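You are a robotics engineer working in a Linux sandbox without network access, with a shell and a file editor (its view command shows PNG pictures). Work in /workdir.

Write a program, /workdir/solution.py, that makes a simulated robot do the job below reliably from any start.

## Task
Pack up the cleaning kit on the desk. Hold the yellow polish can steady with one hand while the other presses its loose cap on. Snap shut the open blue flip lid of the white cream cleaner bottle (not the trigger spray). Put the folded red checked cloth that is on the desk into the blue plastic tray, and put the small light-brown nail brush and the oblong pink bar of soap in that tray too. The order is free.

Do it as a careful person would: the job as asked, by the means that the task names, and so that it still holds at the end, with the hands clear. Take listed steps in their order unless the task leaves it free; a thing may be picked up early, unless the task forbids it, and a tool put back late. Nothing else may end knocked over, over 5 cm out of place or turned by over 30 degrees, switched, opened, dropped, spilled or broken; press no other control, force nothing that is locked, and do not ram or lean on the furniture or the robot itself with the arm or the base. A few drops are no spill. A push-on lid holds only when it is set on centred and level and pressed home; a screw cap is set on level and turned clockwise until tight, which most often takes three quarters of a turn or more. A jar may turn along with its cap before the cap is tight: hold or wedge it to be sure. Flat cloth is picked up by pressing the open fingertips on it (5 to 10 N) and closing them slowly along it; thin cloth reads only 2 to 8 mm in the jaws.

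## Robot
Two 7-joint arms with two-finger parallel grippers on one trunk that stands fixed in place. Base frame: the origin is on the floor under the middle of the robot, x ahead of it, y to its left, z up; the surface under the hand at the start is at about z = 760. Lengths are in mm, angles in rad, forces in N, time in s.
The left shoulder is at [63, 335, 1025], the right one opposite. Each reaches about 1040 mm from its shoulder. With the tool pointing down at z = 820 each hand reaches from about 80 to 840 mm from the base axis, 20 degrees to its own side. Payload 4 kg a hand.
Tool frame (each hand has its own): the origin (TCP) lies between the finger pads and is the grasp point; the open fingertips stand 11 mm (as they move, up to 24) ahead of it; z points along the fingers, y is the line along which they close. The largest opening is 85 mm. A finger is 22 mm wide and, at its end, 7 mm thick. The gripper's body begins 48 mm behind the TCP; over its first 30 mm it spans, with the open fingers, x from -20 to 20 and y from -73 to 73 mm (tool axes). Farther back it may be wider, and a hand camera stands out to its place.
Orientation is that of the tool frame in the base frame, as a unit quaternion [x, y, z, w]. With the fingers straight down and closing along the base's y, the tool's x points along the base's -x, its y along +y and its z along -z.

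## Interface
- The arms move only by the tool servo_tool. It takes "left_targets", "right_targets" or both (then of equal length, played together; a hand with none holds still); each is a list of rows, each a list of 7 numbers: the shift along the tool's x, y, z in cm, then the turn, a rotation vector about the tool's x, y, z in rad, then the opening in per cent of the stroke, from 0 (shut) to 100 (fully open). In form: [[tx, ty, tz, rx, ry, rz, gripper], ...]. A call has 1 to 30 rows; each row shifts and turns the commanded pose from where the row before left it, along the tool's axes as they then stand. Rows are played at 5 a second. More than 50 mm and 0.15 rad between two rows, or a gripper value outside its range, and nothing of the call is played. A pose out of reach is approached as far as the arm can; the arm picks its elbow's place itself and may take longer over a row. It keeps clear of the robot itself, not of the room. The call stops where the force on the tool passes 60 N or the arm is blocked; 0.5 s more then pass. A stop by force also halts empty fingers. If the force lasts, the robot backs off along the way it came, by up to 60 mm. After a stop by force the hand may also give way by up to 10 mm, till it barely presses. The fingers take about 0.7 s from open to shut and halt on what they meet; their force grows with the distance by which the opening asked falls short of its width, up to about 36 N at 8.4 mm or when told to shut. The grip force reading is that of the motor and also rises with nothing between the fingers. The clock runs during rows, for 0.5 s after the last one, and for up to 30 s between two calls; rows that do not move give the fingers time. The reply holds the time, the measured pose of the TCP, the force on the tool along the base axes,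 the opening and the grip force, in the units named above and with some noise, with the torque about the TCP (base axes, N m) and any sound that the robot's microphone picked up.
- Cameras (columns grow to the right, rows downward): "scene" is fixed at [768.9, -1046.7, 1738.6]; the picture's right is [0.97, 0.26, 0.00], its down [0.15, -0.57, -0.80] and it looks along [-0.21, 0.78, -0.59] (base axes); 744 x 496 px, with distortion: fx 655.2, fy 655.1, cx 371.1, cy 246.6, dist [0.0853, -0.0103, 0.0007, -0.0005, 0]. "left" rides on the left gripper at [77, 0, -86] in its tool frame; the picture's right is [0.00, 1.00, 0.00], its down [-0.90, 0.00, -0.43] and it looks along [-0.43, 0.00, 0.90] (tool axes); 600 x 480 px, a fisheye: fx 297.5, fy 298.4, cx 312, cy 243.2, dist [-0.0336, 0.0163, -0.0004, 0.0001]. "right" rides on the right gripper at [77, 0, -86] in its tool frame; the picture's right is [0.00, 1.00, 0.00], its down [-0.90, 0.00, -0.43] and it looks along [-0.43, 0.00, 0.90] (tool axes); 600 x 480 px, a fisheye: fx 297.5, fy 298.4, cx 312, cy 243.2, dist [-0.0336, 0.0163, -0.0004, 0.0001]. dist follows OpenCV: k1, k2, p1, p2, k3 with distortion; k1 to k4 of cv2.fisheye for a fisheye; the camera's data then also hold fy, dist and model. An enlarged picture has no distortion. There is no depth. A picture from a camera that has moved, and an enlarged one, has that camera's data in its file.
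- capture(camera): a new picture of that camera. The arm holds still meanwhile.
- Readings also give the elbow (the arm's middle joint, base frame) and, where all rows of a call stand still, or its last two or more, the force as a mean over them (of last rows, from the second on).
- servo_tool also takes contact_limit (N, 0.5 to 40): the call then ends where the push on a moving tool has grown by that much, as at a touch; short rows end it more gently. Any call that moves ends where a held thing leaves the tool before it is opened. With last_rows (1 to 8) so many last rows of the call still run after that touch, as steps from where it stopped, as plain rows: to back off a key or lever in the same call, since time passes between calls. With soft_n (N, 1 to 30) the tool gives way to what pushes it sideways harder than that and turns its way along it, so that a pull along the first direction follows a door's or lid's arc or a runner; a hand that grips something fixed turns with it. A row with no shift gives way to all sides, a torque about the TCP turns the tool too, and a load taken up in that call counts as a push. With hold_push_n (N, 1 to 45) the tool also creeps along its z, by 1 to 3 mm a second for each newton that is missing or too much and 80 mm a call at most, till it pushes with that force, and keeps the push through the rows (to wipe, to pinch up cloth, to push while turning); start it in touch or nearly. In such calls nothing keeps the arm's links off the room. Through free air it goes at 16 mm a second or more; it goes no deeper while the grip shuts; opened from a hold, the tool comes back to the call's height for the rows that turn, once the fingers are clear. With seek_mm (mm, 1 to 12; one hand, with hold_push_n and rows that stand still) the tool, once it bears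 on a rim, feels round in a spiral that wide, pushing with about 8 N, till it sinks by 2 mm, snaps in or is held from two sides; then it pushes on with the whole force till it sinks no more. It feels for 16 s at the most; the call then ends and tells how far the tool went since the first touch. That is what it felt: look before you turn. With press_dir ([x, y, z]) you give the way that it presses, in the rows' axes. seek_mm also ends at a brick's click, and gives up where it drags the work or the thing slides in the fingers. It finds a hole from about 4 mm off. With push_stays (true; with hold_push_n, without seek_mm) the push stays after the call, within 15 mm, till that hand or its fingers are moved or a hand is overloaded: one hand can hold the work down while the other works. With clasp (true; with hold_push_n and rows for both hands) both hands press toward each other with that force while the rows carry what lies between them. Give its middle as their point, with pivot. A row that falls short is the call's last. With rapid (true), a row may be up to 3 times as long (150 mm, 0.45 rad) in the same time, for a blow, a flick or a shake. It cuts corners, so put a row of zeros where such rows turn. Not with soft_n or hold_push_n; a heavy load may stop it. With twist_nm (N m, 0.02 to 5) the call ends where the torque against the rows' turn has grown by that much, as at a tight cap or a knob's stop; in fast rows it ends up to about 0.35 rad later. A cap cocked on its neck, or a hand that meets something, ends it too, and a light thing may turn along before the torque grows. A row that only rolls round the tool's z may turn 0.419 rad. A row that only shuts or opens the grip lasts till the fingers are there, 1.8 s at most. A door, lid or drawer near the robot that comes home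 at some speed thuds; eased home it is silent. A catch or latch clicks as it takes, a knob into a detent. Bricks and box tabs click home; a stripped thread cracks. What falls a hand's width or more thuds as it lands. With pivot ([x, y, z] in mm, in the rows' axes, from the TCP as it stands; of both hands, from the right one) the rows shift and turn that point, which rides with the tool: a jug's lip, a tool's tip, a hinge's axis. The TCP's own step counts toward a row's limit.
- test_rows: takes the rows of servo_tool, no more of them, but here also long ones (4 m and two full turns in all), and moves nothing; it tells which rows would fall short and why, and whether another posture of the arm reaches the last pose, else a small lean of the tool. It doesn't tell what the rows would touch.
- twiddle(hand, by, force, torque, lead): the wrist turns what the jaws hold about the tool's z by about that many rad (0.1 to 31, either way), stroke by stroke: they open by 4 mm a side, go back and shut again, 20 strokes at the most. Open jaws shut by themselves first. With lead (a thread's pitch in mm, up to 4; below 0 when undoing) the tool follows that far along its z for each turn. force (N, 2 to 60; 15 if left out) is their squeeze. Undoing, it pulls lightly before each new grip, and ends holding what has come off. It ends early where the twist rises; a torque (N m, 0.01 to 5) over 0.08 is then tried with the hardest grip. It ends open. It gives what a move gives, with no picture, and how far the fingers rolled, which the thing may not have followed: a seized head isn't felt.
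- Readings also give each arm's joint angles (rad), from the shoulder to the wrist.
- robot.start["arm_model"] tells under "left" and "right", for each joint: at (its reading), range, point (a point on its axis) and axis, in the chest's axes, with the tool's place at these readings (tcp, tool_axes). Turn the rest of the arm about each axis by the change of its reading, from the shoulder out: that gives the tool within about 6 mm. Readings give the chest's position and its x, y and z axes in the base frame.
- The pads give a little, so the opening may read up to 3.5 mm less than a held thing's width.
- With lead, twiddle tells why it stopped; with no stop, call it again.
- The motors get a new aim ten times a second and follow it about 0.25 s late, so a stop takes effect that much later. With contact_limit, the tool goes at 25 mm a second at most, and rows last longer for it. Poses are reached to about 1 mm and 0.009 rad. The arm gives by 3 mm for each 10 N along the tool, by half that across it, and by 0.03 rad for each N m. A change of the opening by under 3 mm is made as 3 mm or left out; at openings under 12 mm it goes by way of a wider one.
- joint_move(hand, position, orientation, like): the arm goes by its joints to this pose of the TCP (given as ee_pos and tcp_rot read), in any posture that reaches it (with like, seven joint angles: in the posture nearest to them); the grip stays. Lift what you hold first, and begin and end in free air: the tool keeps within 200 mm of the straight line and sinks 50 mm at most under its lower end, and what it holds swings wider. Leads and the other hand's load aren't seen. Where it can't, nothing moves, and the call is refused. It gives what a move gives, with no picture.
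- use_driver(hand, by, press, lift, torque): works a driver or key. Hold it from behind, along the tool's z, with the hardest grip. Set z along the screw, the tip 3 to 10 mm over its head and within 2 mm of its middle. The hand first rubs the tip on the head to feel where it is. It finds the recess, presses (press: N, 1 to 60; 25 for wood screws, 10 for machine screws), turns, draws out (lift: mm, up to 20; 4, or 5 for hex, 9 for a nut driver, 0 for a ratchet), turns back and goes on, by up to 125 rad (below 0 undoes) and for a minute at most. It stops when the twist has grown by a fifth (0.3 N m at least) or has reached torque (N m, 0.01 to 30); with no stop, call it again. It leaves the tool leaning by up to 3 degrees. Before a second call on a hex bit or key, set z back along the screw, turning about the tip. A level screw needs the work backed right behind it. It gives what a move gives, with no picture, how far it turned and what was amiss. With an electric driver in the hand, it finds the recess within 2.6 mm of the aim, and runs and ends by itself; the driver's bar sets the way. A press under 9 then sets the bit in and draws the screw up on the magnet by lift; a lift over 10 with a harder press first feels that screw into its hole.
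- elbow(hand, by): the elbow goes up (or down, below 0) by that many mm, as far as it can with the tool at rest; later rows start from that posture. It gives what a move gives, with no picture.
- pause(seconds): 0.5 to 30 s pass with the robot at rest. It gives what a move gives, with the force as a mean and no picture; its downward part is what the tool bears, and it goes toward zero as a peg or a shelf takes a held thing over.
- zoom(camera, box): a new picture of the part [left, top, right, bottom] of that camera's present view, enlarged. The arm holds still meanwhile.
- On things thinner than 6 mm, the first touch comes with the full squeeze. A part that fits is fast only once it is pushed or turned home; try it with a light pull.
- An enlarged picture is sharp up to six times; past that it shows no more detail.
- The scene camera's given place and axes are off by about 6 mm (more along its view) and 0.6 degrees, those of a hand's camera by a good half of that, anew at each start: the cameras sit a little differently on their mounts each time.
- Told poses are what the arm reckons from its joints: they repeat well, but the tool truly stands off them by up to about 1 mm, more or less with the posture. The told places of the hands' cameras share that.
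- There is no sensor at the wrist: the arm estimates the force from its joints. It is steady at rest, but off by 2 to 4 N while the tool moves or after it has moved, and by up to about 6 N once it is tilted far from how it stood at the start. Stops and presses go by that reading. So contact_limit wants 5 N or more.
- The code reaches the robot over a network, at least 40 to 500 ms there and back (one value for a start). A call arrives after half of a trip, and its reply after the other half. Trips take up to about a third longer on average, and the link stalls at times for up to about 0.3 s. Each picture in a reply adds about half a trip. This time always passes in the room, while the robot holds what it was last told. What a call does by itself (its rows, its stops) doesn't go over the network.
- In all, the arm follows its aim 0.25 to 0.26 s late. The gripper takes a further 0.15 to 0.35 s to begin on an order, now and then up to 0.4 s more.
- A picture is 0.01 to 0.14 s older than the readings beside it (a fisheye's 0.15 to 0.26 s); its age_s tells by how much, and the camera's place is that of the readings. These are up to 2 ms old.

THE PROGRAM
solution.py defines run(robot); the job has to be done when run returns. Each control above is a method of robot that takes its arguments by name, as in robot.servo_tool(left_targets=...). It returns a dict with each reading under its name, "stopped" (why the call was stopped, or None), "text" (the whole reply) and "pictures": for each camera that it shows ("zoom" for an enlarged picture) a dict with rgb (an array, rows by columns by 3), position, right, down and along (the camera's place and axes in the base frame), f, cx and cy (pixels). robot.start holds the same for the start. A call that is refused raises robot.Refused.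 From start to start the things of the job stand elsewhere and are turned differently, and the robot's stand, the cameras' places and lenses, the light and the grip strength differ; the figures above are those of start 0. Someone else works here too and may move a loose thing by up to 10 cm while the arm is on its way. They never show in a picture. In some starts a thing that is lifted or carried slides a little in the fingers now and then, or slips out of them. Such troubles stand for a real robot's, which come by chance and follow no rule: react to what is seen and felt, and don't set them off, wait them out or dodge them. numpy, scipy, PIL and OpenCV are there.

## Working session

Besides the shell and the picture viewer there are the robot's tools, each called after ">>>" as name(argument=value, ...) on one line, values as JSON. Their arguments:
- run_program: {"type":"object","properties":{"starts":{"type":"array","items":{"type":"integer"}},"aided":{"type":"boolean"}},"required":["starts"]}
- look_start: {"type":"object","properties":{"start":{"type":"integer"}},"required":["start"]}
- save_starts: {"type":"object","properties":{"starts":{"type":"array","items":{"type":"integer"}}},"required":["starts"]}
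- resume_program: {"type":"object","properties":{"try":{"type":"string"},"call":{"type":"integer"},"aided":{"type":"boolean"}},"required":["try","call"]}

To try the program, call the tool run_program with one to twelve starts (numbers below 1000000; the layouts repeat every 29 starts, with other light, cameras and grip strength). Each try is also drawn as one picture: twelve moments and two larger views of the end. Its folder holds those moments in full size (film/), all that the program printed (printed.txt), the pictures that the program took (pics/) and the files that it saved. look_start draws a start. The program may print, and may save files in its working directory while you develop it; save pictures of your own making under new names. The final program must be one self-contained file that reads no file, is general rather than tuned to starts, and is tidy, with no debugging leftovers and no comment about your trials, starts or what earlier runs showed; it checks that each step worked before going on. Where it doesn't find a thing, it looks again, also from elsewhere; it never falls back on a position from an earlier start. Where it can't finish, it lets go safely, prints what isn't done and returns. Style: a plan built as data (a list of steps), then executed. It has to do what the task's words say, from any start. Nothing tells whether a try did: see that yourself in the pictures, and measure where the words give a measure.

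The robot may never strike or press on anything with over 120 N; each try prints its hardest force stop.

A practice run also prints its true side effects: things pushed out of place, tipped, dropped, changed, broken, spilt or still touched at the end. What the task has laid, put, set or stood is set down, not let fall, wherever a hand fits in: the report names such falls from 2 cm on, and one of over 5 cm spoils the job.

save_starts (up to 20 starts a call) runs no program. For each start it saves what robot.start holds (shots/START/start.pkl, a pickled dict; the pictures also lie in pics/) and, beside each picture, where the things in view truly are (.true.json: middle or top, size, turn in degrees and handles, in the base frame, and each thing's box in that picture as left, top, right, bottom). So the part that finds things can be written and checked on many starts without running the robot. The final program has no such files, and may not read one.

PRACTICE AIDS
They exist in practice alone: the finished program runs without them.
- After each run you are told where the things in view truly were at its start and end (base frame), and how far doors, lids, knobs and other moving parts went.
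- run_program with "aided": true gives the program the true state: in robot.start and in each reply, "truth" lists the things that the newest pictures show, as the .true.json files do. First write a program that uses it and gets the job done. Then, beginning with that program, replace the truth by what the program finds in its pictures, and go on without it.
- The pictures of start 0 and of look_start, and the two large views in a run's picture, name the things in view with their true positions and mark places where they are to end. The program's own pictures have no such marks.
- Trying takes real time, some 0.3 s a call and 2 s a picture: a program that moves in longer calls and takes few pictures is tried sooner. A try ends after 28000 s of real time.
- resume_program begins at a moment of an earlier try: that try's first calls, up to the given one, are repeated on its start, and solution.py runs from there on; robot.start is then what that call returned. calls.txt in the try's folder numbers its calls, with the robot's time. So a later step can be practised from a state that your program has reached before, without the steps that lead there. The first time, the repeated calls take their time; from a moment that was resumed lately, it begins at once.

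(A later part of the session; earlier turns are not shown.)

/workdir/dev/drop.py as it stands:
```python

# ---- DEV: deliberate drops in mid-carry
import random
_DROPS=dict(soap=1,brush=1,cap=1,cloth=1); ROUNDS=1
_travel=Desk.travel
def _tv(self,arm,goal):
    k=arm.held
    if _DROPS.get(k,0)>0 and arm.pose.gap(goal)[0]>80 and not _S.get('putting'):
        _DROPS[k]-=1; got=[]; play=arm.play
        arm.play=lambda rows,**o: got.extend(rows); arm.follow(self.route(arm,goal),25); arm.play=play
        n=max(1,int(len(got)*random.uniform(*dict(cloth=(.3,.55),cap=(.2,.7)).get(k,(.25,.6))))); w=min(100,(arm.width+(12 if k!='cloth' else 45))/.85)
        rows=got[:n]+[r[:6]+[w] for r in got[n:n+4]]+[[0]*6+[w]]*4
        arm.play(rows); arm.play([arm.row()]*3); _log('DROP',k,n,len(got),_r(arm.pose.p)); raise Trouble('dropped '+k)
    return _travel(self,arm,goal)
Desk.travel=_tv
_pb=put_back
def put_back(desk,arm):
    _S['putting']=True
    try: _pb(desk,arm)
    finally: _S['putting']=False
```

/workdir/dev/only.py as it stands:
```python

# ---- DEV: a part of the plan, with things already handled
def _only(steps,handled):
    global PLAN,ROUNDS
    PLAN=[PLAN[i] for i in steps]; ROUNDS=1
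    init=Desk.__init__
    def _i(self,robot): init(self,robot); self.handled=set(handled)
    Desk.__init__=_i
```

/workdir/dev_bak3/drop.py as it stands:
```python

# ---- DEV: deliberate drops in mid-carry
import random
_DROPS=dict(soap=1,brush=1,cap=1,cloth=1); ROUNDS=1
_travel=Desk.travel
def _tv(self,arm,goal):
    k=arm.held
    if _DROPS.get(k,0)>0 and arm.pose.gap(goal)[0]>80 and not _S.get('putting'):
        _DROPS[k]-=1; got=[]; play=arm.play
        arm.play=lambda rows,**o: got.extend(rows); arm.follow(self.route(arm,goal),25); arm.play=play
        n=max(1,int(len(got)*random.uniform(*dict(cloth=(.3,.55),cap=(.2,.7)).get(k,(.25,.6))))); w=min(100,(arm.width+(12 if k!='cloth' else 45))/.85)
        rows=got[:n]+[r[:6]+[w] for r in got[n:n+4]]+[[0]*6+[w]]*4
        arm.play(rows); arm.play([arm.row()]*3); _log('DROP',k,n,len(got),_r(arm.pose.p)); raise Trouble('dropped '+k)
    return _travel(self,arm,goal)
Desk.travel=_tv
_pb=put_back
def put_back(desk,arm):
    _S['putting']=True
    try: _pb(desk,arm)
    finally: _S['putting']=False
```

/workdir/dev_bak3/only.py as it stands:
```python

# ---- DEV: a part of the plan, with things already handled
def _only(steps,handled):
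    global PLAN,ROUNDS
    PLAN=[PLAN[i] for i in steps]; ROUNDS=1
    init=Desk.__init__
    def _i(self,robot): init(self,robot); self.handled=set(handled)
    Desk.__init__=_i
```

```bash
cd /workdir && awk 'length>120{print FILENAME":"FNR": "$0}' dev/p[1-6]_*.py; grep -n "sounds" dev/p[1-6]_*.py dev/debug.py dev/drop.py | cut -c1-140; grep -n "turn_cap\|cap_turns\|free_spot\b" dev/drop.py dev/debug.py dev/only.py
```

```text
dev/p1_base.py:165:         return self.middle + (points - SIZES[self.kind][2] / 2 * UP) @ (self.axes @ spin(0, self.tipped * math.pi / 2)).T
dev/p2_vision.py:21:     return between(c.u + 0.2 * c.v, 0.04 - 0.18 * c.clipped, 0.22, 0.03) * between(c.v, -0.62, -0.11 + 0.04 * c.clipped, 0.06)
dev/p2_vision.py:37:     return between(c.u, -2.5, -0.13, 0.05) * between(c.v + 0.4 * c.u + 0.6 * np.maximum(c.u + 0.33, 0), 0.335, 1.5, 0.05)
dev/p2_vision.py:143:     edges += [((11, 50, z), (0, -1, 0)) for z in along[:4]] + [((x, 42.7, 11), (0, 0, 1)) for x in np.linspace(-8, 8, 6)]
dev/p2_vision.py:148:         inside, outside = (view.sample(np.log(view.light + 10), tool.carry(points + mm * outward) - (shifts @ tool.R.T)[:, None])
dev/p2_vision.py:336:     slope = ndimage.gaussian_filter1d(view.sample(view.yellowness, fan + rises[:, None, None] * UP).mean(axis=0), 2, order=1)
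dev/p2_vision.py:339:     best = np.unravel_index(np.argmax(strength / (1 + (middles * far / 10) ** 2 + ((ranges - far) / 15) ** 2)), ranges.shape)
dev/p3_arm.py:45:     lean = np.arccos(way[..., 2] / far) - np.arccos((UPPER_ARM ** 2 + span ** 2 - FOREARM ** 2) / (2 * UPPER_ARM * span))
dev/p4_clutter.py:15:                 cv2.fillConvexPoly(known, cv2.convexHull(view.project(thing.placed(np.vstack(hull))).astype(np.int32)), 1)
dev/p5_desk.py:106:             pose, = cheapest(zip(cost + depth / 50 + pitch + np.abs(turn), poses), f"the {kind} can't be seen from near")
dev/p5_desk.py:144:             gaps.append((cdist(centres.reshape(-1, 3), other[:, :3]) - other[:, 3]).min(axis=1).reshape(radii.shape) - 8)
dev/p5_desk.py:152:             gap = np.min([self.clearance(arm_balls(side, poses[fit], opening), skip, other) for poses in stages], axis=0)
dev/p5_desk.py:173:             sound = ((in_reach(joints, far, 0) & (gaps > least))[1:] & (np.abs(np.diff(joints, axis=0)).max(axis=-1) < 0.6))
dev/p6_skills.py:67:     edge = np.stack([-11 * np.tanh(30 * R[..., 2, 0]), lead + 0 * R[..., 2, 0], fingertip(0) + 0 * R[..., 2, 0]], axis=-1)
dev/p6_skills.py:102:     clear = (gaps.min(axis=0) > min(gaps[0, 0] - 1, 5)) & (desk.clutter.edge_distance(thing.foot + shifts) > 70) & ~rolls
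dev/p6_skills.py:114:     """The arm and the poses of a planner's best grasp on a thing; where there is none, the thing is drawn out for another try."""
dev/p6_skills.py:181:     cost += np.maximum(8 - room, 0) / 8 - np.abs(x) / 40 + (np.abs(y) / 30 if thing.kind == "cloth" else -np.abs(y) / 60)
dev/p6_skills.py:267:     flip, skew, pitch, bank, slide = grid([0, 180], [-27, -18, -9, 0, 9, 18, 27], [0, 12, 24, 34, 44, 54], [-8, 0, 8], [-14, 0, 14])
dev/p6_skills.py:271:     grasps = Pose(thing.placed(np.column_stack([slide, 0 * slide, height + 0 * slide])), R).backed((short / -R[:, 2, 2])[:, None])
dev/p6_skills.py:341:     return not shift.any() or (np.isfinite(strain(arm.side, way[1:], LEVEL)).all() and gaps.min() > min(least, gaps[0] - 1)
dev/p6_skills.py:342:                                and desk.clutter.edge_distance(way.p)[-1] > 50 and retreat(desk, arm, way[-1], least) >= 60)
dev/p6_skills.py:393:     plan = can_plan(desk, lambda arm, pose, can: 0 if (distance(can, balls[:, :3]) - balls[:, 3]).min() > 30 else np.inf)
dev/p6_skills.py:421:     """The cost and the place of the best of these spots, with a heading from which it is reached at all these pitches."""
dev/p6_skills.py:424:     cost = desk.rate(side, stages, STROKE, ("cap",)) + np.linalg.norm(spots[index] - desk.things["cap"].foot, axis=1) / 200
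dev/p6_skills.py:438:             cost = spot_cost + desk.rate(side, approach(grasps) + [grasps.raised(45)], STROKE, ("cap",)) + (skew / 0.3) ** 2
dev/p6_skills.py:498:     return can_plan(desk, lambda arm, pose, can: capping(desk, desk.other(arm).side, can, arm_balls(arm.side, pose, 57))[0], limit)
dev/p3_arm.py:92:        self.sounds = ""
dev/p3_arm.py:100:        self.sounds += str(reply.get("heard") or "")
dev/p6_skills.py:55:        if arm.sounds:
dev/p6_skills.py:62:    return bool(arm.sounds)
dev/p6_skills.py:148:    arm.sounds = ""
dev/p6_skills.py:533:        capper.sounds = ""
```

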